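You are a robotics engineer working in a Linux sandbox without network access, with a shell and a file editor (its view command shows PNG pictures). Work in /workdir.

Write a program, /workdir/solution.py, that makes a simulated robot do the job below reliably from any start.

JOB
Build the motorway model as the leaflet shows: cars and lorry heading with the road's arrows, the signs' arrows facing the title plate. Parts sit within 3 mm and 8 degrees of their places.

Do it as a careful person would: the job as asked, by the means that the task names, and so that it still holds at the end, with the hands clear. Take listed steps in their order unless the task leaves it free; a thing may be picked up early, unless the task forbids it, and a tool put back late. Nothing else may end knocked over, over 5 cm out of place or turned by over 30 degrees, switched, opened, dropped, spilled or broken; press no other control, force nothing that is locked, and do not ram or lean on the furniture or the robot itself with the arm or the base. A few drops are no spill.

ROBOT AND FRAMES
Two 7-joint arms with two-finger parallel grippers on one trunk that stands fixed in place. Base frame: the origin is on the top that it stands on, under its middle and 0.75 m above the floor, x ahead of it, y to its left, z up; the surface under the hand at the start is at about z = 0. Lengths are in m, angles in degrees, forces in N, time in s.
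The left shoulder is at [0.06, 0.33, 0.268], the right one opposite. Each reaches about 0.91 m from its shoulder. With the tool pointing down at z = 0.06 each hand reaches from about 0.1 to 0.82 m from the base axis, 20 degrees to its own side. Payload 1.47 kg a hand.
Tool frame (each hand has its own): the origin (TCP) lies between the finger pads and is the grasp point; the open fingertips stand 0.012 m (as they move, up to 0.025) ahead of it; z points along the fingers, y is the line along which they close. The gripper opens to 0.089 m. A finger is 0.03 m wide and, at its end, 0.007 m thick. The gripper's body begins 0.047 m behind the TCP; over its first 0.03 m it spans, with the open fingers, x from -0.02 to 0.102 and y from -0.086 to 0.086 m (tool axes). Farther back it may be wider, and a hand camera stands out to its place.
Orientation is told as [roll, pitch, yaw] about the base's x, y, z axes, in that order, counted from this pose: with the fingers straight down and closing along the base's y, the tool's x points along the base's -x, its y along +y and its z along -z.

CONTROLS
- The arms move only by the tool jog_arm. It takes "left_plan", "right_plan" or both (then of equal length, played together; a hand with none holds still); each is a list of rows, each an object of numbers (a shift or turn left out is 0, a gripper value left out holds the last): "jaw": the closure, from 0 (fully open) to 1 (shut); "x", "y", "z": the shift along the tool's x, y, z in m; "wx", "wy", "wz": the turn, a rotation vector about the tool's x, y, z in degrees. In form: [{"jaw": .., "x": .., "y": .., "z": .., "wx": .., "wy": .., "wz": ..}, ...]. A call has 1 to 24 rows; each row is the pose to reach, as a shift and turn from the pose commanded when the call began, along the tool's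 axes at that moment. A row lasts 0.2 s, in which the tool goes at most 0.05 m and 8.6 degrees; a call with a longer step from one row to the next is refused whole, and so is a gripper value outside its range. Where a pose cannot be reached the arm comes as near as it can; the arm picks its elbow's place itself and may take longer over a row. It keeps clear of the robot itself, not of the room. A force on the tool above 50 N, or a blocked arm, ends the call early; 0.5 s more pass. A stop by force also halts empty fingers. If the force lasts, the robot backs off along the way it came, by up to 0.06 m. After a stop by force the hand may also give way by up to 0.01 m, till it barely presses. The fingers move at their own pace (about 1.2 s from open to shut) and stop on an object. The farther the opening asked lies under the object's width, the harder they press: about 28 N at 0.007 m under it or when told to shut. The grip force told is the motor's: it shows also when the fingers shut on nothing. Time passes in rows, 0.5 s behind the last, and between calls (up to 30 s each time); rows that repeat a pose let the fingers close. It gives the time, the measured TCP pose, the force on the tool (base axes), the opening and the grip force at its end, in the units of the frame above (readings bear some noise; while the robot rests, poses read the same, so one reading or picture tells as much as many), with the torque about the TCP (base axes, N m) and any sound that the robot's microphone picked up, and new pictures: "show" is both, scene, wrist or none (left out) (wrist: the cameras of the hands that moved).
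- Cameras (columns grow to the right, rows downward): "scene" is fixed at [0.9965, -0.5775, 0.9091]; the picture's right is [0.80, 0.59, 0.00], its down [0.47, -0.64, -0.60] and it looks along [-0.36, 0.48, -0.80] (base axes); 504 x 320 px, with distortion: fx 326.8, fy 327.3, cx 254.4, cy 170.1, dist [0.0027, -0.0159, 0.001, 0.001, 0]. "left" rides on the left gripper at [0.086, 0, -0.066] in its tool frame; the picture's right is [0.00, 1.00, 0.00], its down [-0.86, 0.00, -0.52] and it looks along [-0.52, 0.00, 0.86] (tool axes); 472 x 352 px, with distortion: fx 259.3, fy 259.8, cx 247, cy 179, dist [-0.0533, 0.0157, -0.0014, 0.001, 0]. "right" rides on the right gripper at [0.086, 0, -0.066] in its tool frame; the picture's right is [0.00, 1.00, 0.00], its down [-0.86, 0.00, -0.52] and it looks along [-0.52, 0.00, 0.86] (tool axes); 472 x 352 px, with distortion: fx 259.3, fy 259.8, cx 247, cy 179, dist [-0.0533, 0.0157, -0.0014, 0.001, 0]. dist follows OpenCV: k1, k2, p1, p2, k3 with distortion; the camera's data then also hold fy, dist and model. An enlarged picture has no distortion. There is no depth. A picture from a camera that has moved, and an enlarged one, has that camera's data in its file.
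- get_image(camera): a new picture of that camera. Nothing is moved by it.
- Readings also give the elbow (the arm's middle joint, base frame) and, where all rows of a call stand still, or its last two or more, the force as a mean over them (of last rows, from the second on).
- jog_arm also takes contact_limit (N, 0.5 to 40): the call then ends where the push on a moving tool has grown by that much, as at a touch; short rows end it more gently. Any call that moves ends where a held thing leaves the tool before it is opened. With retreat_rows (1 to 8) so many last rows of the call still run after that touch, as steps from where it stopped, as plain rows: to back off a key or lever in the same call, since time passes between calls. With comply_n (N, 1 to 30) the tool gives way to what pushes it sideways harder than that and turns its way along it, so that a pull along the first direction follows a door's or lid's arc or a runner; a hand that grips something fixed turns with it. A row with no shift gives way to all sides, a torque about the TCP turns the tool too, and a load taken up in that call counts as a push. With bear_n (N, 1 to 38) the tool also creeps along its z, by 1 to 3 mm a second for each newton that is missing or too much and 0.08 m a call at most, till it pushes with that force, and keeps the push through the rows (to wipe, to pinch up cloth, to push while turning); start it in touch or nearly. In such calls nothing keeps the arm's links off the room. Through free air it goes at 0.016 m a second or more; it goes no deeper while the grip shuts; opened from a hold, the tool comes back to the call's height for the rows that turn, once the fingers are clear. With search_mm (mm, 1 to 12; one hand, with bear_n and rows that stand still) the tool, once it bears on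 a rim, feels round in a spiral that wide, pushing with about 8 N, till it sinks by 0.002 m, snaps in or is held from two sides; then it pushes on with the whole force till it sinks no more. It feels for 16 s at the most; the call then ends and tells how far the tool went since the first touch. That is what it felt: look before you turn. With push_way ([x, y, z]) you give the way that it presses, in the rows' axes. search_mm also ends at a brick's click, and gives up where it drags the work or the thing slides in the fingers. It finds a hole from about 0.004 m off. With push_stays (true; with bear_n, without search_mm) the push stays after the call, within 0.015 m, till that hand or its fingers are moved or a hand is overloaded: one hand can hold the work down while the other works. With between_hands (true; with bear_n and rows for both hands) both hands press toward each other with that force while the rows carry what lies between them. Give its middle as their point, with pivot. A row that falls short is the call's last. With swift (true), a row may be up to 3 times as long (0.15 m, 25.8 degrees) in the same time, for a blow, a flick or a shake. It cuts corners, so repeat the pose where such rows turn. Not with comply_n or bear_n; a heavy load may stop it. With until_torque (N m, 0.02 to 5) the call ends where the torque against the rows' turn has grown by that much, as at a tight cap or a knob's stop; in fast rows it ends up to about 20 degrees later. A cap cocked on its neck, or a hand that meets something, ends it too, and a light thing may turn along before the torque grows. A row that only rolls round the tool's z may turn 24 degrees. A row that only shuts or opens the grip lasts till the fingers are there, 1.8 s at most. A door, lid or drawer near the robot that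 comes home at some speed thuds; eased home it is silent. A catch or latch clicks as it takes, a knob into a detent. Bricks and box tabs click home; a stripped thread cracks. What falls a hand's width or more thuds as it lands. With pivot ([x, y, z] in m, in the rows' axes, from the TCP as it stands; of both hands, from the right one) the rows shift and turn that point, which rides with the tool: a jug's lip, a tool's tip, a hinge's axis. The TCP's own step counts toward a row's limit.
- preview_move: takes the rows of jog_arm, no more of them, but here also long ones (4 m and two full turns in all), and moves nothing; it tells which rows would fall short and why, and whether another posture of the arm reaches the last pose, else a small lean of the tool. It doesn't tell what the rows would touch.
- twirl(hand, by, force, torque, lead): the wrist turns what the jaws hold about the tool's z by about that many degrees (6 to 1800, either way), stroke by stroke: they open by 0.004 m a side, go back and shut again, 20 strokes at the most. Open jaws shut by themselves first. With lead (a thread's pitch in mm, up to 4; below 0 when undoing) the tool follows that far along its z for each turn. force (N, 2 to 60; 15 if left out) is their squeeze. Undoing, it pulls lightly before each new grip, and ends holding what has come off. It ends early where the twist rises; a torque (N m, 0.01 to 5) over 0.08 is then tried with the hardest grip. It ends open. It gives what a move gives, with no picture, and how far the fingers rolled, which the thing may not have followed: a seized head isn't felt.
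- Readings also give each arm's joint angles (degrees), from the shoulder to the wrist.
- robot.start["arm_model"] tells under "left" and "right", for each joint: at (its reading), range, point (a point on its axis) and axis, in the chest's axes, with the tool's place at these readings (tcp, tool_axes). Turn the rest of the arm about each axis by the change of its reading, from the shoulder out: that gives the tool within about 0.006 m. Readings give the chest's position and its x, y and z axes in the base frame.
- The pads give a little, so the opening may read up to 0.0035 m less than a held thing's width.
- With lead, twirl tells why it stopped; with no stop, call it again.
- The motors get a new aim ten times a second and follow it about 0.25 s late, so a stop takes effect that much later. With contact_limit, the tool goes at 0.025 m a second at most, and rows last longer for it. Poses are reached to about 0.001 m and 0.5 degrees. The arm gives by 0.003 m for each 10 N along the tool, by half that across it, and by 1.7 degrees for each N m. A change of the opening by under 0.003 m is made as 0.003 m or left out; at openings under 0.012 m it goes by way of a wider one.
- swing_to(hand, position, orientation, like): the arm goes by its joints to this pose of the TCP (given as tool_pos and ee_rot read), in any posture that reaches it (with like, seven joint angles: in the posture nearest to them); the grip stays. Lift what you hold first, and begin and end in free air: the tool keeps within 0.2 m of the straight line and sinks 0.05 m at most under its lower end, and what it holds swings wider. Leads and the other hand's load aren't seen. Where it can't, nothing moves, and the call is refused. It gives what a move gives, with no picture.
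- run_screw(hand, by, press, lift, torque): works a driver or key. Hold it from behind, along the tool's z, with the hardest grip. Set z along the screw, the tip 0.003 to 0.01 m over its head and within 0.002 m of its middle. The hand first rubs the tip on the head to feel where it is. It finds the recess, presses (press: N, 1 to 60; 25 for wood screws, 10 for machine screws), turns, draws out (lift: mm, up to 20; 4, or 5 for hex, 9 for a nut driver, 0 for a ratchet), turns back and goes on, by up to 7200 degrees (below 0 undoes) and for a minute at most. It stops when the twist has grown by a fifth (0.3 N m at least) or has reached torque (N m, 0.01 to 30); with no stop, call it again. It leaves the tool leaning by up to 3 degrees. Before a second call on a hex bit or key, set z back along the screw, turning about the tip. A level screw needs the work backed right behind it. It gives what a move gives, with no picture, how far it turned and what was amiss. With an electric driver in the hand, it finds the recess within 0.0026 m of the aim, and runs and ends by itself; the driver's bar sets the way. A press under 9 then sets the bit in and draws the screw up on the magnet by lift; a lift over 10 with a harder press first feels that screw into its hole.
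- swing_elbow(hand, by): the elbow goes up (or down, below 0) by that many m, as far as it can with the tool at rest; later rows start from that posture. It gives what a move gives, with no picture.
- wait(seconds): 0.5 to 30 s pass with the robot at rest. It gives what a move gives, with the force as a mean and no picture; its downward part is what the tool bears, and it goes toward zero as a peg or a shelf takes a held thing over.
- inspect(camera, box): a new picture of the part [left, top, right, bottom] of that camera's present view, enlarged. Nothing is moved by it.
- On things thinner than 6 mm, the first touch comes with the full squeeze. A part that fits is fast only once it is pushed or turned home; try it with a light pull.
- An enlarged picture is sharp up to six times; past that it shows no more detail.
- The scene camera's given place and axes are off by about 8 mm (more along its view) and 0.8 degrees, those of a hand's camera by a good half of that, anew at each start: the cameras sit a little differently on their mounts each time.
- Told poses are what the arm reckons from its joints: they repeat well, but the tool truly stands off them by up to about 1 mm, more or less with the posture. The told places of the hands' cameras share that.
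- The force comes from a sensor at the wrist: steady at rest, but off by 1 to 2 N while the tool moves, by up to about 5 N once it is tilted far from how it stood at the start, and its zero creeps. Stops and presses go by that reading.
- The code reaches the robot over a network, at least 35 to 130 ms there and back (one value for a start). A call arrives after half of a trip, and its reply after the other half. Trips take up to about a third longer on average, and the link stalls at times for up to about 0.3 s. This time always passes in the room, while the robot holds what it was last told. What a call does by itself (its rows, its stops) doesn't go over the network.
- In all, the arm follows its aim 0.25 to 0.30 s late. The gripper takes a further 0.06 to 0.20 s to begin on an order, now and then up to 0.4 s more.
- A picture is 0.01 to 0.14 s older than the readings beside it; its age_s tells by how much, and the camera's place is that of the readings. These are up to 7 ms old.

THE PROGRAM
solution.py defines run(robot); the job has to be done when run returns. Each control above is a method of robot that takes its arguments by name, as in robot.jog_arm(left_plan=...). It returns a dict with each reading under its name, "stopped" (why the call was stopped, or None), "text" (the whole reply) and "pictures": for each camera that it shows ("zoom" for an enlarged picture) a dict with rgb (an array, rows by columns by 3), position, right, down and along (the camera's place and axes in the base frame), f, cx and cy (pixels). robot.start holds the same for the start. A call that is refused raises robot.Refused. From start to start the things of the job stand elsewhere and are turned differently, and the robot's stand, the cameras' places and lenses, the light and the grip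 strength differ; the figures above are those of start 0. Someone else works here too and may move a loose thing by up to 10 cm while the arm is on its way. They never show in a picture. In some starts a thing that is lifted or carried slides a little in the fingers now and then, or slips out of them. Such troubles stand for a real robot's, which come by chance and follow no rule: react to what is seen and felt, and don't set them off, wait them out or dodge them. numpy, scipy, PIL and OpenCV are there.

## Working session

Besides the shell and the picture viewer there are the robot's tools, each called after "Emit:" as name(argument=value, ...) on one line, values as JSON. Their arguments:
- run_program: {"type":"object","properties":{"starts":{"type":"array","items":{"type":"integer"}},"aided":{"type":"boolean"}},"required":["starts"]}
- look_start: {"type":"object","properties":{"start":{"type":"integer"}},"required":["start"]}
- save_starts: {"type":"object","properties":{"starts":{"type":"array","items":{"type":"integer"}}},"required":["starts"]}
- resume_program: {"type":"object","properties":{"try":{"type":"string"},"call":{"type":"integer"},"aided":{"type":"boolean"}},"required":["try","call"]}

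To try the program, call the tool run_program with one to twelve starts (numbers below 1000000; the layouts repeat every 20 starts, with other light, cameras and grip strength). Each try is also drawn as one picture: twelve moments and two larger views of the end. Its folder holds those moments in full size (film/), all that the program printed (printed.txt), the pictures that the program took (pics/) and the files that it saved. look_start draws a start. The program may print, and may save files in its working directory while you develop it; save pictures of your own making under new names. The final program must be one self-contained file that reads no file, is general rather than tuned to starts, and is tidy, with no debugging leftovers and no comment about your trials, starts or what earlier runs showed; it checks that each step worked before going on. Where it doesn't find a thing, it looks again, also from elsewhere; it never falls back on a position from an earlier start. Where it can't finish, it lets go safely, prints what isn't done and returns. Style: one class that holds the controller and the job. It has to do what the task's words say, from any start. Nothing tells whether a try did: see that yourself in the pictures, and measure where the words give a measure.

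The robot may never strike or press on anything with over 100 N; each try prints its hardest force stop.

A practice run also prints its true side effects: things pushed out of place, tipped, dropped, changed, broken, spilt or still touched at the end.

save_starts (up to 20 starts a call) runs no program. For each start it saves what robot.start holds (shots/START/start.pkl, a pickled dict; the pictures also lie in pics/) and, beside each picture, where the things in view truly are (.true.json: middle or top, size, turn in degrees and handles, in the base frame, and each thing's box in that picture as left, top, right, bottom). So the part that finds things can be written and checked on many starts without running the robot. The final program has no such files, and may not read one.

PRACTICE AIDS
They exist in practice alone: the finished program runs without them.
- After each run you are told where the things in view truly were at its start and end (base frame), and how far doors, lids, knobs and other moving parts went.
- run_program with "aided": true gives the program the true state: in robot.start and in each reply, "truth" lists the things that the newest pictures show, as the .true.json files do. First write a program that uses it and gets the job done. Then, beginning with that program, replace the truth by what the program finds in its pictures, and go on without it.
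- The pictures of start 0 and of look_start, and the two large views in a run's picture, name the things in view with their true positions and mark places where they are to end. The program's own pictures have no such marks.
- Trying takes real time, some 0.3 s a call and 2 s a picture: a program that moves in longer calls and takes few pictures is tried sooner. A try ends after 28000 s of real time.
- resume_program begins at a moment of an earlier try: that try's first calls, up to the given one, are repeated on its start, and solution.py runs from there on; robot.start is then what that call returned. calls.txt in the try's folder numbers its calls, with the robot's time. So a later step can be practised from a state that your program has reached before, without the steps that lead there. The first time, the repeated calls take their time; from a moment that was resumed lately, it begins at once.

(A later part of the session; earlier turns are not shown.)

```bash
cd /workdir; cut -c1-260 runs/013_start48/printed.txt | head -120
```

```text
 leaf 0.49 (320.2 -255.7 2.0 | 60.0 0.0 91.0) mat (526.5 -308.2 6.0 | 0.0 0.0 -0.5)
 cal right sup 0.88 (501.7 -297.3 22.0 | -0.0 -0.0 89.8) (-0.0 -4.3 3.9 | 0.2 0.0 0.1)
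 cal right sup 0.87 (502.5 -299.9 22.0 | 0.0 -0.0 89.7) (-1.8 -5.4 2.5 | 0.3 0.0 0.1)
 cal right sup 0.86 (502.3 -299.9 22.0 | 0.0 0.0 90.0) (-2.7 -5.3 2.3 | 0.3 0.2 -0.1)
 cal right sup 0.88 (502.3 -299.8 22.0 | -0.0 0.0 90.0) (-2.7 -5.6 2.3 | 0.2 0.2 -0.1)
 cal left sup 0.87 (502.2 -299.8 22.0 | -0.0 0.0 90.0) (-1.7 2.6 -8.0 | 0.2 0.1 -0.2)
 cal left sup 0.88 (502.1 -299.8 22.0 | -0.0 0.0 90.0) (-1.6 2.4 -7.6 | 0.2 0.2 -0.2)
 cal left sup 0.86 (502.0 -299.9 22.0 | -0.0 0.0 89.9) (-1.6 2.3 -7.8 | 0.2 0.2 -0.2)
 cal left sup 0.88 (502.0 -299.9 22.0 | -0.0 0.0 90.0) (-1.7 2.3 -7.8 | 0.2 0.2 -0.2)
 mat 0.42 (522.4 -299.2 6.0 | 0.0 0.0 -0.0) leaf (325.0 -254.3 2.0 | 60.0 0.0 91.0)
-- call 34 real 171
 mat 0.49 (522.5 -300.0 6.0 | 0.0 0.0 0.1) leaf (325.0 -254.3 2.0 | 60.0 0.0 91.0)
 find 22 views 169s: hedge 382,-118,53/0, hedge 275,17,16/0, hedge 430,-69,85/0, white car 183,-748,-40/89, yellow car 619,30,12/0, red car 549,17,47/0, lorry 353,97,59/6, container 692,-19,127/8, tree 584,132,-2/0, tree 538,-88,6/0, tree 674,-83,0/0, post 470
  ways 0.80/up1/m0.00 0.80/up0/m0.00 0.80/up0/m0.00 0.80/up-1/m0.00 [19, 8, 9, 6]
 recheck p23 0.74 (1.1 -0.3 -0.5 | -0.2 -0.3 0.8)
  ways 0.69/up1/m0.00 0.69/up0/m0.00 0.69/up0/m0.00 0.69/up-1/m-1.00 [23, 19, 8, 9]
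 recheck p24 0.81 (-0.8 -0.2 0.6 | 0.1 0.4 -1.7)
  ways 0.72/up1/m0.00 0.72/up0/m0.00 0.72/up0/m-1.00 0.71/up-1/m-1.00 [23, 24, 19, 8]
 recheck p25 0.71 (0.4 0.6 -0.2 | -0.0 -0.1 0.8)
  ways 0.71/up1/m0.00 0.71/up0/m-1.00 0.71/up0/m-1.00 0.71/up-1/m-1.00 [23, 24, 25, 19]
 ident hedge 3 looks (383.3 -118.6 6.4 | -0.0 0.4 53.4)
  ways 0.55/up1/m0.00 0.54/up0/m0.00 0.54/up0/m0.00 0.53/up-1/m-1.00 [25, 11, 10]
 recheck p26 0.80 (-0.1 -0.2 -0.0 | 0.0 -0.0 -0.3)
  ways 0.66/up1/m0.00 0.66/up0/m0.00 0.66/up0/m-1.00 0.66/up-1/m-1.00 [26, 25, 11, 10]
Setback: no pose to go to
  ways 0.66/up1/m0.00 0.66/up0/m0.00 0.66/up0/m-1.00 0.66/up-1/m-1.00 [26, 25, 11, 10]
Setback: no pose to go to
  ways 0.66/up1/m0.00 0.66/up0/m0.00 0.66/up0/m-1.00 0.66/up-1/m-1.00 [26, 25, 11, 10]
Setback: no pose to go to
  ways 0.66/up1/m0.00 0.66/up0/m0.00 0.66/up0/m-1.00 0.66/up-1/m-1.00 [26, 25, 11, 10]
 ident hedge 1 looks (275.3 17.0 0.1 | -0.0 0.0 15.9)
  ways 0.49/up1/m0.00 0.49/up0/m-1.00 0.49/up0/m-1.00 0.49/up-1/m-1.00 [24, 23, 25, 10]
 ident hedge 0 looks (431.2 -69.6 6.5 | -0.0 0.0 85.9)
t178 p27 plan hedge right cost 1.0 w16 tilt 0>0  0.6s
 recheck p27 0.61 (-0.4 0.2 -0.5 | 0.0 0.0 -0.1)
 load w16.1 firm 0.66 slid 0.71 (0.1 -0.1 -0.1 | -0.2 0.0 -0.0)
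 base sup 0.86 (0.1 -0.5 0.2 | -0.0 0.1 -0.1)
  #103 jog_arm {'contact_limit': 5} z 50.1 F [-0.2, -0.4, 0.4] stop: stopped in row 10 (right hand): the force on the tool changed by as much as was asked; the commanded pose now lies on the row's line, as far along as the tool got
 lowered 0.1 [ 0.1 -0.1]
 let go [ 0.1 -0.1  0.1]
 base sup 0.86 (-0.2 0.0 0.1 | 0.0 0.1 0.0)
 sits hedge True home 0.74 (-0.1 -0.2 -0.1 | -0.0 -0.0 0.1) other 0.73 (0.1 -0.5 0.2 | -0.9 -0.6 0.1)
-- call 107 real 687
t209 p30 plan hedge right cost 1.1 w16 tilt 0>0  0.2s
 recheck p30 0.81 (-0.3 0.2 -0.5 | -0.0 -0.4 0.5)
 load w16.1 firm 0.65 slid 0.66 (0.0 0.1 0.3 | 0.5 0.1 -0.1)
 base sup 0.84 (0.4 -0.1 0.3 | -0.0 0.0 0.0)
 lowered 0.0 [-0.2 -0.2]
 let go [-0.2 -0.2  0. ]
 base sup 0.88 (0.1 0.2 0.3 | -0.0 0.0 -0.0)
 sits hedge True home 0.73 (-0.2 0.0 0.1 | 0.0 -0.0 0.6) other 0.73 (-0.2 -0.1 0.4 | -0.2 -0.2 0.7)
-- call 125 real 740
t235 p33 plan hedge right cost 2.2 w16 tilt 15>15  0.2s
 recheck p33 0.50 (-0.1 0.1 -0.1 | 0.0 -0.0 0.0)
  #134 swing_to {} z 203.3 F [7.8, -11.5, -1.2] stop: stopped (right hand): the held thing left the tool; the commanded pose is now the measured one
 load w0.0 firm 0.02 slid 0.03 (0.0 0.0 0.0 | 0.0 0.0 0.0)
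Setback: the hedge has slipped out of the fingers
-- call 136 real 778
 find 2 views 2s: hedge 373,-10,-16/0
  ways 0.61/up1/m0.00 0.61/up0/m0.00 0.61/up0/m0.00 0.61/up-1/m-1.00 [35, 36]
 recheck p37 0.72 (1.5 2.2 4.4 | 0.3 0.1 -0.3)
  ways 0.64/up1/m0.00 0.64/up0/m0.00 0.64/up0/m-1.00 0.64/up-1/m-1.00 [37, 35, 36]
 recheck p38 0.64 (0.5 -0.0 0.2 | 0.0 0.1 -0.4)
  ways 0.65/up1/m0.00 0.65/up0/m-1.00 0.65/up0/m-1.00 0.65/up-1/m-1.00 [37, 38, 35, 36]
 ident hedge 2 looks (376.4 -8.7 6.0 | 0.1 0.2 -17.3)
t274 p39 plan hedge right cost 1.1 w16 tilt 0>0  0.2s
 recheck p39 0.58 (0.3 0.0 -0.1 | -0.1 -0.2 0.4)
 load w16.1 firm 0.66 slid 0.68 (-0.1 -0.2 0.1 | 0.2 -0.1 -0.1)
 base sup 0.87 (-0.1 -0.0 0.4 | -0.1 0.0 0.1)
  #163 jog_arm {'contact_limit': 5} z 52.0 F [-0.7, -0.5, 0.7] stop: stopped in row 10 (right hand): the force on the tool changed by as much as was asked; the commanded pose now lies on the row's line, as far along as the tool got
 lowered 0.3 [0.4 0.8]
 let go [0.4 0.8 0.3]
 base sup 0.89 (0.1 -0.0 0.3 | -0.0 -0.0 0.0)
 sits hedge True home 0.70 (-0.2 0.1 -0.1 | -0.1 -0.0 0.2) other 0.70 (-0.3 -0.3 -0.6 | -0.4 -2.1 -179.6)
-- call 167 real 888
  ways 0.58/up0/m0.00 0.47/up0/m0.00 0.37/up0/m0.00 0.35/up0/m0.00 [17]
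 ident white car 0 looks (176.0 -745.9 9.0 | -20.4 89.8 -44.8)
t303 p42 plan white car right cost 19.0 w44 tilt 14>43 STAGE (446.1 17.7 10.0 | 0.0 32.0 150.0) 2.2s
  #171 jog_arm {} z 165.5 F [1.1, -0.2, 1.2] stop: stopped in row 5 (right hand): the force on the tool passed its limit at 68 N (the readings are from after the stop); the commanded pose is now the measured one
Setback: the right arm did not get there: stopped in row 5 (right hand): the force on the tool passed its limit at 68 N (the readings are from after the stop); the commanded pose is now the measured one
-- call 171 real 905
t313 p42 plan white car right cost 20.2 w44 tilt 44>12 STAGE (446.8 -40.1 10.0 | 0.0 32.0 180.0) 2.1s
  refused swing_to it found no way there; nothing moved
Setback: the right arm did not get there: it found no way there; nothing moved
-- call 173 real 915
t316 p42 plan white car right cost 21.9 w44 tilt 14>43 STAGE (446.1 17.7 10.0 | 0.0 32.0 150.0) 2.4s
  #175 jog_arm {} z 130.6 F [1.0, 0.3, 2.9] stop: stopped in row 3 (right hand): the held thing left the tool; the commanded pose is now the measured one
Setback: the right arm did not get there: stopped in row 3 (right hand): the held thing left the tool; the commanded pose is now the measured one
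-- call 175 real 937
t325 p42 plan white car right cost 22.1 w44 tilt 29>28 STAGE (446.7 19.9 10.0 | 0.0 32.0 180.0) 2.4s
  #178 swing_to {} z 167.6 F [-0.7, 0.1, 4.6] stop: stopped (right hand): the force on the tool passed its limit at 50 N (the readings are from after the stop); the commanded pose is now the measured one
Setback: the right arm did not get there: stopped (right hand): the force on the tool passed its limit at 50 N (the readings are from after the stop); the commanded pose is now the measured one
-- call 178 real 957
t332 p42 plan white car right cost 23.6 w44 tilt 59>1 STAGE (446.8 -40.1 10.0 | 0.0 32.0 180.0) 2.7s
  #180 jog_arm {} z 161.4 F [0.8, 2.2, 11.5] stop: stopped in row 3 (right hand): the force on the tool passed its limit at 74 N (the readings are from after the stop); the commanded pose is now the measured one
Setback: the right arm did not get there: stopped in row 3 (right hand): the force on the tool passed its limit at 74 N (the readings are from after the stop); the commanded pose is now the measured one
-- call 180 real 1009
solution.py:1180: UserWarning: Gimbal lock detected. Setting third angle to zero since it is not possible to uniquely determine all angles.
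  move = self.plan(place)
t342 p42 plan white car right cost 23.9 w17 tilt 30>29 STAGE (449.6 -35.8 15.0 | 150.0 90.0 0.0) 2.9s
  #184 jog_arm {} z 172.2 F [0.0, 1.2, 10.5] stop: stopped in row 2 (right hand): the force on the tool passed its limit at 55 N (the readings are from after the stop); the commanded pose is now the measured one
Setback: the right arm did not get there: stopped in row 2 (right hand): the force on the tool passed its limit at 55 N (the readings are from after the stop); the commanded pose is now the measured one
-- call 184 real 1054
t359 p42 plan white car right cost 25.8 w44 tilt 14>43 STAGE (446.1 17.7 10.0 | 0.0 32.0 150.0) 3.1s
  #187 jog_arm {} z 129.7 F [0.2, -1.3, 8.2] stop: stopped in row 3 (right hand): the force on the tool passed its limit at 76 N (the readings are from after the stop); the commanded pose is now the measured one
Setback: the right arm did not get there: stopped in row 3 (right hand): the force on the tool passed its limit at 76 N (the readings are from after the stop); the commanded pose is now the measured one
-- call 187 real 1073
t369 p42 plan white car right cost 26.0 w17 tilt 0>0 STAGE (449.6 -35.8 15.0 | 150.0 90.0 0.0) 3.2s
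  #190 jog_arm {} z 131.3 F [-0.5, 2.1, 8.7] stop: stopped in row 2 (right hand): the force on the tool passed its limit at 50 N (the readings are from after the stop); the commanded pose is now the measured one
Setback: the right arm did not get there: stopped in row 2 (right hand): the force on the tool passed its limit at 50 N (the readings are from after the stop); the commanded pose is now the measured one
-- call 190 real 1107
t382 p42 plan white car right cost 26.2 w44 tilt 14>43 STAGE (446.1 17.7 10.0 | 0.0 32.0 150.0) 3.2s
  #192 swing_to {} z 138.1 F [-1.1, 0.4, 8.4] stop: stopped (right hand): the held thing left the tool; the commanded pose is now the measured one
Setback: the right arm did not get there: stopped (right hand): the held thing left the tool; the commanded pose is now the measured one
-- call 192 real 1127
t393 p42 plan white car right cost 26.7 w17 tilt 30>29 STAGE (449.6 -35.8 15.0 | 150.0 90.0 0.0) 3.0s
  #195 jog_arm {} z 133.6 F [-1.0, 1.1, 7.4] stop: stopped in row 3 (right hand): the force on the tool passed its limit at 50 N (the readings are from after the stop); the commanded pose is now the measured one
Setback: the right arm did not get there: stopped in row 3 (right hand): the force on the tool passed its limit at 50 N (the readings are from after the stop); the commanded pose is now the measured one
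-- call 195 real 1171
t408 p42 plan white car right cost 27.1 w44 tilt 44>12 STAGE (446.8 -40.1 10.0 | 0.0 32.0 180.0) 3.2s
```

View /workdir/runs/013_start48/film.png

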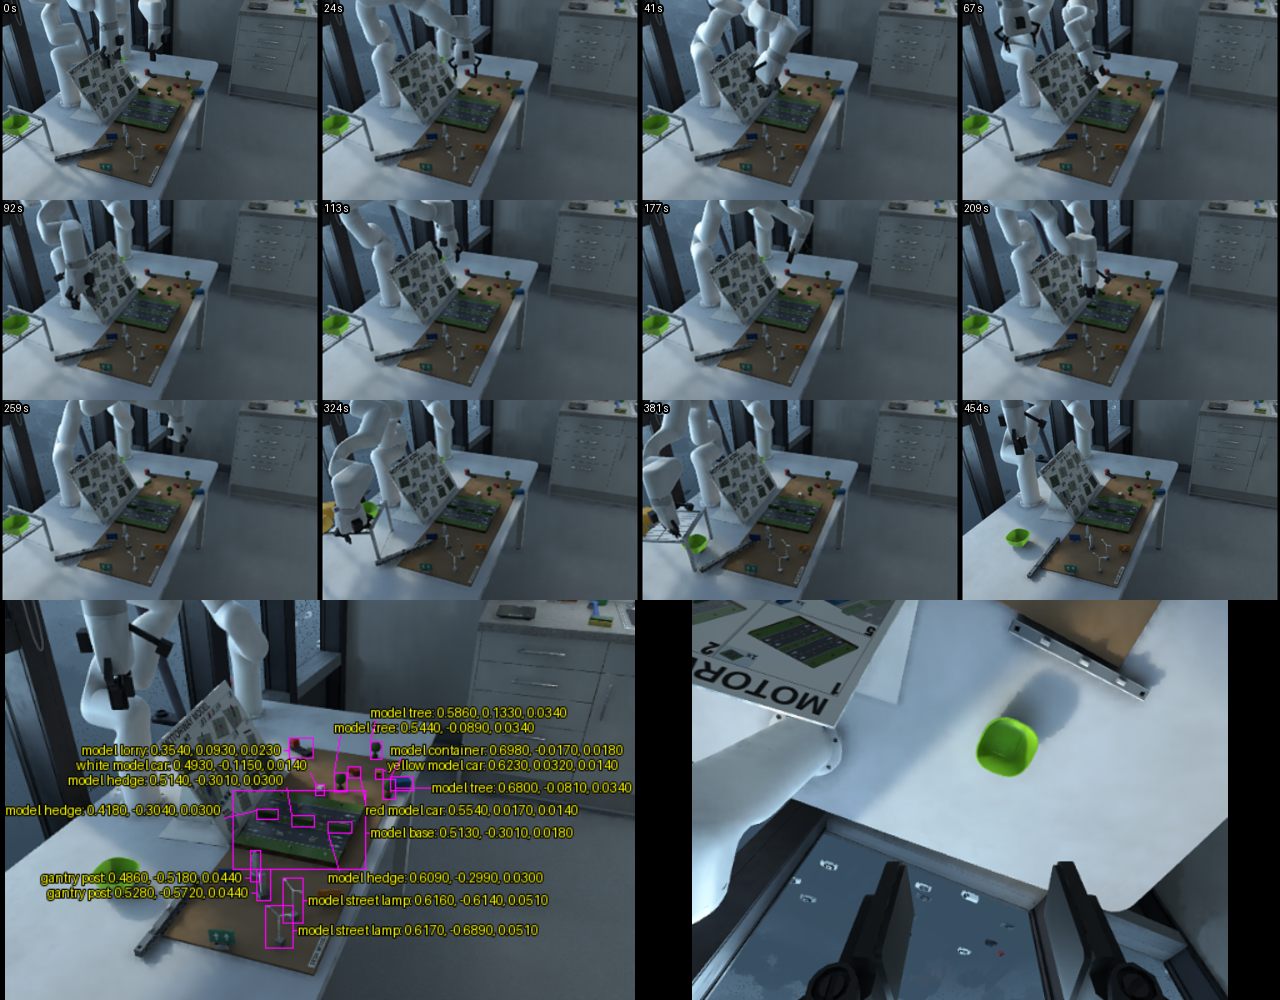

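```bash
cd /workdir && grep -n "TEXT\|REFUSED" runs/013_start{56,55,45}/dev_calls.txt | cut -c1-330 | grep -v "the force on the tool changed" | head -30; grep -hE "==|!!|Giving|Error" fk/t_*
```

```text
runs/013_start56/dev_calls.txt:264:     TEXT stopped in row 5 (left hand): the held thing left the tool; the commanded pose is now the measured onegrep: fk/t_*: No such file or directory
```

```bash
cd /workdir && ls fk; ps aux | grep -c fake.py; cat src/d_search.py; sed -n '128,140p' runs/013_start48/dev_calls.txt | cut -c1-420; sed -n '258,268p' runs/013_start56/dev_calls.txt | cut -c1-420
```

```text
0.txt
1.txt
10.txt
14.txt
15.txt
16.txt
17.txt
18.txt
19.txt
2.txt
3.txt
4.txt
6.txt
7.txt
8.txt
a0.txt
a15.txt
a16.txt
t0.txt
t1.txt
t10.txt
t11.txt
t12.txt
t13.txt
t14.txt
t15.txt
t2.txt
t3.txt
t5.txt
t6.txt
t7.txt
t8.txt
t9.txt
1


# ---------------------------------------------------------------- searching

# Each paint looks like some mix of two colours, give or take a spread in hue.
PAINTS = {
    "grey": ((99, 118, 131), (125, 126, 122), 0.08), "white": ((122, 141, 153), (150, 151, 146), 0.08),
    "dark": ((33, 38, 45), (42, 42, 42), 0.12), "road": ((50, 58, 66), (70, 73, 74), 0.08),
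    "grass": ((42, 75, 36), (68, 85, 62), 0.1), "green": ((40, 85, 36), (58, 80, 52), 0.11),
    "red": ((150, 32, 30), (95, 55, 55), 0.14), "yellow": ((170, 140, 25), (135, 120, 60), 0.12),
    "blue": ((22, 58, 122), (70, 100, 145), 0.14), "teal": ((8, 85, 58), (52, 90, 74), 0.13),
    "orange": ((165, 88, 15), (150, 105, 50), 0.13), "brown": ((52, 44, 38), (46, 44, 42), 0.09),
    "azure": ((15, 70, 112), (54, 100, 144), 0.14), "mat": ((76, 71, 60), (160, 122, 80), 0.06),
}
ROAD_HUE = np.array([-0.11, 0.09])
BINS = 8  # directions of edges


def hue(rgb):
    logs = np.log(np.asarray(rgb, np.float32) + 8)
    return logs[..., ::2] - logs[..., 1:2]


def swell(image, radius):
    size = 2 * int(radius) + 1
    return cv2.dilate(image, cv2.getStructuringElement(cv2.MORPH_ELLIPSE, (size, size)))


def paint_map(view, paint):
    """How well each pixel agrees with a paint, from 0 to 1."""
    if paint not in view.maps:
        first, second, spread = PAINTS[paint]
        away, way = hue(view.rgb) - view.cast - hue(first), hue(second) - hue(first)
        away -= np.clip(away @ way / (way @ way), 0, 1)[..., None] * way
        misfit = (away ** 2).sum(-1) / spread ** 2
        lighter = np.log((view.rgb.sum(-1) + 24) / (sum(first) + 24))
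        misfit += (np.maximum(lighter - 0.7, 0) / 0.5) ** 2 * (paint in ("dark", "brown"))
        misfit += (np.maximum(-lighter - 0.8, 0) / 0.3) ** 2
        view.maps[paint] = np.exp(-misfit / 2).astype(np.float32)
    return view.maps[paint]


def road_cast(base, pose, view):
    """The hue that a camera adds, going by the colour of the road."""
    pixels = visible(base, pose, view, base.skin, base.paint == "road")[1]
    return np.median(sample(np.moveaxis(hue(view.rgb), -1, 0), pixels), axis=1) - ROAD_HUE


def edge_maps(view, radius):
    """For each direction, how clear an edge runs that way within the radius of each pixel."""
    if radius not in view.maps:
        dx, dy = (cv2.Sobel(view.image, -1, *order, ksize=1) / 2 for order in ((1, 0), (0, 1)))
        double = (dx * dx - dy * dy).sum(-1) + 2j * (dx * dy).sum(-1)
        strength = np.sqrt(np.abs(double)) / (view.image[..., 0] + DARK)
        angle = np.angle(double) / 2
        grid = np.stack(np.meshgrid(*map(np.arange, strength.shape[::-1])), -1).astype(np.float32)
        normal = np.stack([np.cos(angle), np.sin(angle)], -1).astype(np.float32)
        worth = strength ** 2 / (strength ** 2 + (2 * view.faint) ** 2)
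        for side in (1, -1):
            worth *= strength >= cv2.remap(strength, grid + side * normal, None, cv2.INTER_LINEAR)
        maps = np.array([swell((worth * np.maximum(np.cos(2 * (angle - k * np.pi / BINS)), 0) ** 2)
                               .astype(np.float32), radius) for k in range(BINS)])
        maps = np.array([cv2.GaussianBlur(m, (0, 0), 0.4 * radius) for m in maps])
        maps -= 0.5 * cv2.GaussianBlur(maps.mean(0), (0, 0), 3.0 * radius)
        view.maps[radius] = maps.astype(np.float16)
    return view.maps[radius]


def direction_bins(normals):
    return np.round(np.arctan2(normals[..., 1], normals[..., 0]) * BINS / np.pi).astype(int) % BINS


def sample(image, pixels):
    rows, columns = image.shape[-2:]
    return image[..., np.clip(pixels[..., 1] + 0.5, 0, rows - 1).astype(int),
                 np.clip(pixels[..., 0] + 0.5, 0, columns - 1).astype(int)]


def sees(view, points, border=6):
    """Which points near the table the view shows past what blocks it."""
    if view.clear is None:
        rows, columns = view.image.shape[:2]
        pixels = np.stack(np.meshgrid(np.arange(0, columns, 4), np.arange(0, rows, 4)), -1)
        rays = np.insert((pixels - view.centre) / view.f, 2, 1, -1) @ view.pose[:3, :3].T
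        eye = view.pose[:3, 3]
        ground = eye + rays * (eye[2] - 0.025) / np.maximum(-rays[..., 2:], 0.1)
        view.clear = unblocked(ground.reshape(-1, 3), eye, view.blockers).reshape(pixels.shape[:2])
    pixels, depth = project(view, carry(inverse(view.pose), points))
    return in_picture(view, pixels, border) & sample(view.clear, pixels / 4), pixels, depth


def unexplained(line, view, background):
    """Which edge samples do not run along an edge of the shapes behind them."""
    free = np.ones(len(line.index), bool)
    for other in (outline(shape, pose, view) for shape, pose in background):
        between = line.pixels[:, None] - other.pixels
        free &= ~((np.abs((between * other.normals).sum(-1)) < 2.5)
                  & (np.linalg.norm(between, axis=-1) < 4 * MM * other.gain + 1)
                  & (np.abs(line.normals @ other.normals.T) > 0.95)).any(1)
    return free


def appraise(shape, pose, views, background=()):
    """How well the edges and colours in the views bear out a pose, and how much of it they show.
    Edges that the background explains do not count."""
    edges, colours, share = [], [], 0.0
    for view in views:
        line = outline(shape, pose, view)
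        sight = unit((inverse(pose) @ view.pose)[:3, 3] - shape.skin)
        front = (shape.normals * sight).sum(1) > 0.25
        keep, pixels, _ = visible(shape, pose, view, shape.skin, front)
        free = np.flatnonzero(unexplained(line, view, background))
        if len(free) and keep.any():
            radius = int(np.clip(shape.slack * np.median(line.gain), 1, 3))
            found = sample(edge_maps(view, radius), line.pixels)
            edges.append(found[direction_bins(line.normals[free]), free])
            colours += [sample(paint_map(view, paint), pixels[shape.paint[keep] == paint])
                        for paint in np.unique(shape.paint[keep])]
            share += keep.sum() / front.sum()
    if not edges:
        return Record(edges=0.0, colours=0.0, share=0.0, score=0.0)
    edges, colours = np.concatenate(edges).mean(dtype=float), np.concatenate(colours).mean(dtype=float)
    return Record(edges=edges, colours=colours, share=share, score=max(edges, 0) * np.sqrt(colours))


def match_tile(shape, poses, spots, view, step):
    """Scores the poses, moved to each of some spots that lie close together, in one view."""
    seen = inverse(view.pose) @ frame(spots.mean(0)) @ poses
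    eyes = inverse(seen)[:, :3, 3]
    known, pixels, depth = sees(view, np.r_[spots, spots.mean(0)[None]] + middle_of(shape, poses[0]))
    radius = max(int(round(0.7 * step * view.f / depth[-1])), 1)
    rows, columns = view.image.shape[:2]

    def mean(maps, layers, points, shown):
        shown[:, 0] = True
        pose, index = np.nonzero(shown)
        at = np.round(project(view, carry(seen, points))[0][pose, index]).astype(np.int32)
        moved = np.round(pixels[:-1] - pixels[-1]).astype(np.int32)
        u, v = (at[:, 0] + moved[:, :1]).clip(0, columns - 1), (at[:, 1] + moved[:, 1:]).clip(0, rows - 1)
        values = maps.take((layers[pose, index].astype(np.int32) * rows + v) * columns + u)
        counts = shown.sum(1)
        return np.add.reduceat(values, np.cumsum(counts) - counts, 1, np.float32) / counts

    shown, points, across = facing_edges(shape, eyes, slice(None, None, len(shape.points) // 200 + 1))
    edges = mean(edge_maps(view, radius), direction_bins(across @ seen[:, :3, :3].swapaxes(1, 2)),
                 points, shown)
    some = slice(None, None, len(shape.skin) // 80 + 1)
    paints, layers = np.unique(shape.paint[some], return_inverse=True)
    shown = (shape.normals[some] * unit(eyes[:, None] - shape.skin[some])).sum(-1) > 0.25
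    colours = mean(np.array([paint_map(view, paint) for paint in paints]),
                   np.broadcast_to(layers, shown.shape), shape.skin[some], shown)
    return known[:-1, None] * np.maximum(edges, 0) * np.sqrt(colours), known[:-1]


def sift(shape, rest, spots, views, step):
    """The spots where the views show the shape's main colour, and edges near by."""
    paints, counts = np.unique(shape.paint, return_counts=True)
    votes, looks = np.zeros(len(spots)), np.zeros(len(spots))
    for view in views:
        known, pixels, depth = sees(view, spots + middle_of(shape, rest))
        if known.any():
            scale = view.f / np.median(depth[known])
            painted = swell(paint_map(view, paints[counts.argmax()]), 1.3 * step * scale + 1)
            width = 2 * int((0.5 * np.median(shape.size) + step) * scale) + 1
            lively = cv2.dilate(edge_maps(view, 1).astype(np.float32).max(0), np.ones((width, width)))
            votes += known * sample((painted > 0.4) & (lively > 0.45), pixels)
            looks += known
    return spots[votes > 0.6 * looks]


def propose(shape, rest, sweep, spots, views, step):
    """Likely poses with their scores: the shape at rest on one of the spots, which are a step
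    apart, and turned by up to the sweep (degrees)."""
    radius = np.linalg.norm(carry(rest, shape.corners)[:, :2], axis=1).max()
    count = int(np.ceil(np.radians(sweep) * radius / (1.5 * step))) + 1
    poses = turn("z", np.arange(count) * sweep / count) @ rest
    tiles = np.unique(np.floor(spots[:, :2] / (9 * step)), axis=0, return_inverse=True)[1].ravel()
    known, _, depths = map(np.array, zip(*[sees(view, spots + middle_of(shape, rest)) for view in views]))
    detail = known * np.array([[view.f] for view in views]) / depths
    found = []
    for tile in (tiles == k for k in np.unique(tiles)):
        results = [match_tile(shape, poses, spots[tile], views[k], step)
                   for k in np.argsort(-detail[:, tile].sum(1))[:2] if known[k, tile].any()]
        if results:
            scores = sum(r[0] for r in results) / (sum(r[1] for r in results)[:, None] + 0.3)
            for sector in np.array_split(np.arange(count), min(count, max(sweep // 90, 1))):
                pose = sector[scores[:, sector].max(0).argmax()]
                spot = scores[:, pose].argmax()
                found.append((scores[spot, pose], frame(spots[tile][spot]) @ poses[pose]))
    return found


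def best_fit(shape, guesses, views, millimetres, degrees, spreads, parent=np.eye(4)):
    """The best of the fits from some guesses, with its score. The guesses may be off by so much
    along and about the parent's axes; the first is preferred a little."""
    results = []
    for guess in guesses:
        weights = trust(millimetres, degrees, inverse(parent) @ guess)
        found = fit(shape, guess, views, guess, weights, spreads)
        verdict = appraise(shape, found.pose, views)
        found.score, found.share = verdict.score, verdict.share
        results.append(found)
    return max(results, key=lambda found: found.score + 0.02 * (found is results[0]))


def likeliest(proposals, count):
    return [pose for _, pose in sorted(proposals, key=lambda proposal: -proposal[0])[:count]]


def seek(shape, rest, sweep, spots, views, step):
    """The best fit of a large thing that rests on one of the spots, in views that may be some
    millimetres off."""
    guesses = likeliest(propose(shape, rest, sweep, spots, views, step), 8)
    return best_fit(shape, guesses or [frame(spots.mean(0)) @ rest], views, (15, 15, 8), (0.7, 0.7, 5),
                    step / MM * np.array([1.2, 0.9, 0.6, 0.4, 0.3]))


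def levelled(rest, pose):
    """The nearest pose that is the rest, shifted and turned on the level."""
    upright = pose @ inverse(rest)
    return shift(*upright[:2, 3]) @ turn("z", heading(upright)) @ rest


def overlap(one, pose, other, other_pose):
    """The share of one shape's skin that lies in or on another shape."""
    points = carry(inverse(other_pose) @ pose, one.skin[::3])
    return np.any([inside(planes, points, 1.5 * MM) for planes in other.planes], axis=0).mean()


def clash(one, pose, other, other_pose):
    """Whether two shapes take up the same room."""
    return max(overlap(one, pose, other, other_pose), overlap(other, other_pose, one, pose)) > 0.1


def mark_sighting(kind, pose, views):
    """How unevenly bright the line of a kind's mark is, if the views show that it is there;
    -1 if they show that it is not; else 0."""
    if not kind.mark:
        return 0
    start, end = kind.mark.corners
    across = np.cross(unit(end - start), kind.mark.normal) * MM
    points = np.concatenate([np.linspace(start, end, 45) + k * across for k in (-1.5, 0, 1.5)])
    best, uneven = 0.6, np.nan
    for view in views:
        sight = (inverse(pose) @ view.pose)[:3, 3] - points.mean(0)
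        facing = unit(sight) @ kind.mark.normal
        detail = facing * view.f * MM / np.linalg.norm(sight)
        if facing < 0.4 or detail < best:
            continue
        found = best_fit(kind.shape, [pose], [view], 1, 0.5, (1.5, 0.8, 0.5))
        keep, pixels, _ = visible(kind.shape, found.pose, view, points, np.ones(len(points), bool))
        if found.score > 0.33 and keep.all():
            light = sample(view.image[..., 0], pixels).reshape(3, -1).mean(0)
            light = np.convolve(light, np.array([1, 2, 3, 3, 2, 1]) / 12, "valid")
            shading = np.linspace(light[:3].mean(), light[-3:].mean(), len(light))
            best, uneven = detail, np.ptp(light - shading) / (light.mean() + DARK)
    return uneven if uneven > 0.26 and best > 0.85 else -1 if uneven < 0.16 else 0


def open_ways(kind, fits, views):
    """Of the fits of a part each way round, those that the views leave open, the best first; and
    the normals of the faces that have yet to be seen to tell them apart."""
    fits = sorted(fits, key=lambda found: -found.score - 0.03 * found.pose[2, 2])
    if not kind.mark:
        fits = [found for found in fits if found.score > fits[0].score - 0.09]
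        return fits, [side * fits[0].pose[:3, 0] for side in (1, -1) if len(fits) > 1]
    fits = [found for found in fits if found.score > fits[0].score - 0.15]
    marks = [mark_sighting(kind, found.pose, views) for found in fits]
    if max(marks) > 0:
        return [fits[np.argmax(marks)]], []
    unseen = [found for found, mark in zip(fits, marks) if mark == 0]
    normals = [found.pose[:3, :3] @ kind.mark.normal for found in unseen]
    return (sorted(unseen or fits, key=lambda found: -round(found.pose[2, 2])),
            [normal for normal in normals if normal[2] > -0.5])
127 t239.4 r742+2.1 swing_to right {'hand': 'right', 'position': [0.273, 0.027, 0.138], 'orientation': [-0.045, -15.001, -74.073], 'like': [62.455, 4.756, 1.678, 125.629, -11.446, 61.436, -35.25]} -> [0.2733, 0.0262, 0.1386] [0.2, -14.8, -74.2] F [-0.2, -0.7, -0.2] M [0.07, -0.04, 0.01] w 0.0273 0.1 q [57.1, 4.6, 7.0, 125.9, -12.0, 61.3, -34.8]  
128 t240.7 r744+1.3 jog_arm right {'rows': 3, 'last': {'x': 0.012, 'y': -0.0002, 'z': 0.0436, 'wx': 0.0744, 'wy': -0.0701, 'wz': -0.043}} -> [0.2727, 0.0262, 0.0931] [-0.1, -15.1, -74.2] F [-0.6, -0.2, 0.1] M [0.02, -0.07, 0.03] w 0.0273 0.0 q [56.8, 9.6, 7.1, 128.0, -13.7, 54.8, -32.7]  
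129 t241.9 r745+1.2 wait right {'seconds': 0.5} -> [0.2728, 0.0266, 0.0932] [-0.1, -15.1, -74.2] F [-0.7, -0.4, 0.1] M [0.06, -0.09, 0.03] w 0.0273 0.1 q [56.8, 9.6, 7.1, 128.0, -13.7, 54.7, -32.8]  
130 r746+7.3 inspect right picture 33
131 t246.4 r754+5.1 jog_arm right {'contact_limit': 6, 'rows': 3, 'last': {'x': 0.0004, 'y': -0.0001, 'z': 0.064, 'wx': -0.0766, 'wy': 0.0464, 'wz': -0.0457}} -> [0.2773, 0.0118, 0.0319] [-0.1, -15.1, -74.2] F [-0.2, -0.4, 0.0] M [0.05, -0.02, 0.01] w 0.0273 0.0 q [59.7, 15.7, 2.2, 132.2, -15.7, 44.3, -31.4]  
132 t247.6 r759+2.4 jog_arm right {'rows': 1, 'last': {'jaw': 1.0}} -> [0.2764, 0.0114, 0.032] [-0.1, -15.1, -74.2] F [-0.2, -0.1, 0.0] M [0.01, -0.01, 0.01] w 0.0161 22.3 q [59.7, 15.6, 2.2, 132.3, -15.8, 44.2, -31.4]  
133 t250.0 r762+4.6 jog_arm right {'rows': 8, 'last': {'x': -0.0425, 'y': -0.0007, 'z': -0.1593, 'wx': 0.0868, 'wy': -0.0722, 'wz': 0.0815}} -> [0.2762, 0.012, 0.1964] [-0.1, -15.1, -74.2] F [-0.3, -0.3, -0.4] M [0.03, -0.03, 0.0] w 0.0161 22.4 q [58.3, -1.8, 4.8, 123.2, -10.6, 70.2, -38.1]  
134 t251.5 r766+3.4 swing_to right {'hand': 'right', 'position': [0.592, -0.3, 0.196], 'orientation': [0.0, -15.0, 179.924], 'like': [2.922, 26.158, -0.027, 85.369, 0.783, 83.455, 2.782]} -> [0.4437, -0.076, 0.2033] [0.8, -14.7, -120.4] F [7.8, -11.5, -1.2] M [1.0, 0.75, -0.33] w 0.0 16.1 q [35.9, 9.9, 0.9, 107.4, -6.8, 76.2, -20.5] STOP stopped (right hand): the held thing left the tool; the commanded pose is now th
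     TEXT heard: thud | stopped (right hand): the held thing left the tool; the commanded pose is now the measured one
135 t252.6 r770+1.3 wait right {'seconds': 0.5} -> [0.433, -0.0605, 0.2041] [0.1, -14.2, -117.7] F [-0.1, -0.3, 0.0] M [0.03, -0.01, 0.01] w 0.0 16.3 q [36.8, 9.7, 2.1, 107.5, -6.3, 76.0, -21.2]  
136 r771+7.2 get_image right picture 34
137 t255.1 r778+2.7 jog_arm right {'rows': 1, 'last': {'jaw': 0.0}} -> [0.4329, -0.0605, 0.204] [0.1, -14.2, -117.7] F [0.1, -0.4, 0.1] M [0.05, 0.02, -0.01] w 0.0889 0.2 q [36.8, 9.6, 2.1, 107.5, -6.3, 76.0, -21.2]  
138 t257.0 r781+2.3 swing_to right {'hand': 'right', 'position': [0.481, 0.008, 0.249], 'orientation': [0.0, 0.0, -120.0], 'like': [38.704, 12.769, 0.0, 97.584, -0.002, 69.648, -21.293]} -> [0.4817, 0.0075, 0.249] [-0.1, 0.2, -120.1] F [-0.1, -0.5, 0.0] M [0.06, -0.02, -0.01] w 0.0889 0.1 q [35.9, 12.7, 3.0, 97.7, -0.5, 69.5, -20.9]  
252 t432.0 r1121+1.0 jog_arm left {'rows': 3, 'last': {'x': -0.0001, 'y': -0.0003, 'z': 0.0305, 'wx': -0.0054, 'wy': -0.0955, 'wz': -0.0749}} -> [0.6656, 0.1755, 0.1055] [0.5, 0.0, -85.6] F [0.6, 0.2, -0.3] M [-0.01, 0.13, -0.01] w 0.0345 0.1 q [14.7, 36.6, -0.5, 86.2, 0.1, 56.7, 108.7]  
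253 t433.1 r1122+0.8 wait left {'seconds': 0.5} -> [0.6654, 0.1753, 0.1053] [0.5, 0.0, -85.6] F [0.5, 0.2, -0.2] M [-0.03, 0.11, -0.01] w 0.0345 0.0 q [14.8, 36.6, -0.5, 86.3, 0.1, 56.6, 108.7]  
254 r1123+9.6 inspect left picture 54
255 t436.9 r1133+4.4 jog_arm left {'contact_limit': 6, 'rows': 3, 'last': {'x': -0.0004, 'y': 0.0001, 'z': 0.065, 'wx': 0.2999, 'wy': -0.0725, 'wz': 0.2904}} -> [0.6656, 0.1752, 0.0397] [0.5, 0.0, -86.2] F [0.5, 0.1, -0.3] M [0.0, 0.1, 0.0] w 0.0345 0.1 q [14.9, 42.3, -0.7, 88.1, 0.4, 49.0, 108.0]  
256 t438.3 r1137+3.4 jog_arm left {'rows': 1, 'last': {'jaw': 1.0}} -> [0.6657, 0.1753, 0.0397] [0.1, -0.3, -86.2] F [0.3, 0.1, -0.1] M [-0.04, 0.1, -0.01] w 0.0228 27.9 q [14.6, 42.6, -0.4, 87.7, 0.7, 49.6, 107.6]  
257 t439.9 r1141+3.3 jog_arm left {'rows': 5, 'last': {'x': -0.0001, 'y': 0.0003, 'z': -0.1039, 'wx': 0.2121, 'wy': -0.3072, 'wz': 0.0779}} -> [0.6659, 0.1754, 0.14] [0.1, -0.2, -86.1] F [0.6, 0.2, -0.1] M [-0.03, 0.11, -0.01] w 0.0 20.2 q [15.0, 34.6, -1.0, 83.4, 0.9, 61.8, 107.6] STOP stopped in row 5 (left hand): the held thing left the tool; the commanded pose is now the measured one
     TEXT stopped in row 5 (left hand): the held thing left the tool; the commanded pose is now the measured one
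258 t440.9 r1144+1.2 wait left {'seconds': 0.5} -> [0.666, 0.1752, 0.1402] [0.1, -0.3, -86.1] F [0.6, 0.3, -0.2] M [-0.05, 0.11, 0.0] w 0.0 20.0 q [15.0, 34.6, -1.0, 83.4, 0.9, 61.8, 107.6]  
259 r1145+1.0 get_image left picture 55
260 t443.3 r1146+2.4 jog_arm left {'rows': 1, 'last': {'jaw': 0.0}} -> [0.666, 0.1751, 0.1401] [0.1, -0.3, -86.1] F [0.6, 0.2, -0.1] M [-0.03, 0.11, 0.0] w 0.0888 0.2 q [15.0, 34.7, -1.0, 83.4, 0.9, 61.8, 107.6]  
261 t444.6 r1149+1.8 swing_to left {'hand': 'left', 'position': [0.651, 0.228, 0.249], 'orientation': [0.0, 0.0, -90.0], 'like': [9.832, 25.402, 0.0, 79.68, 0.002, 74.918, 99.832]} -> [0.6514, 0.2278, 0.2499] [0.0, -0.2, -89.7] F [0.7, 0.4, -0.2] M [-0.06, 0.11, 0.0] w 0.0888 0.0 q [11.1, 25.4, -1.8, 79.5, 1.0, 75.0, 99.5]  
```

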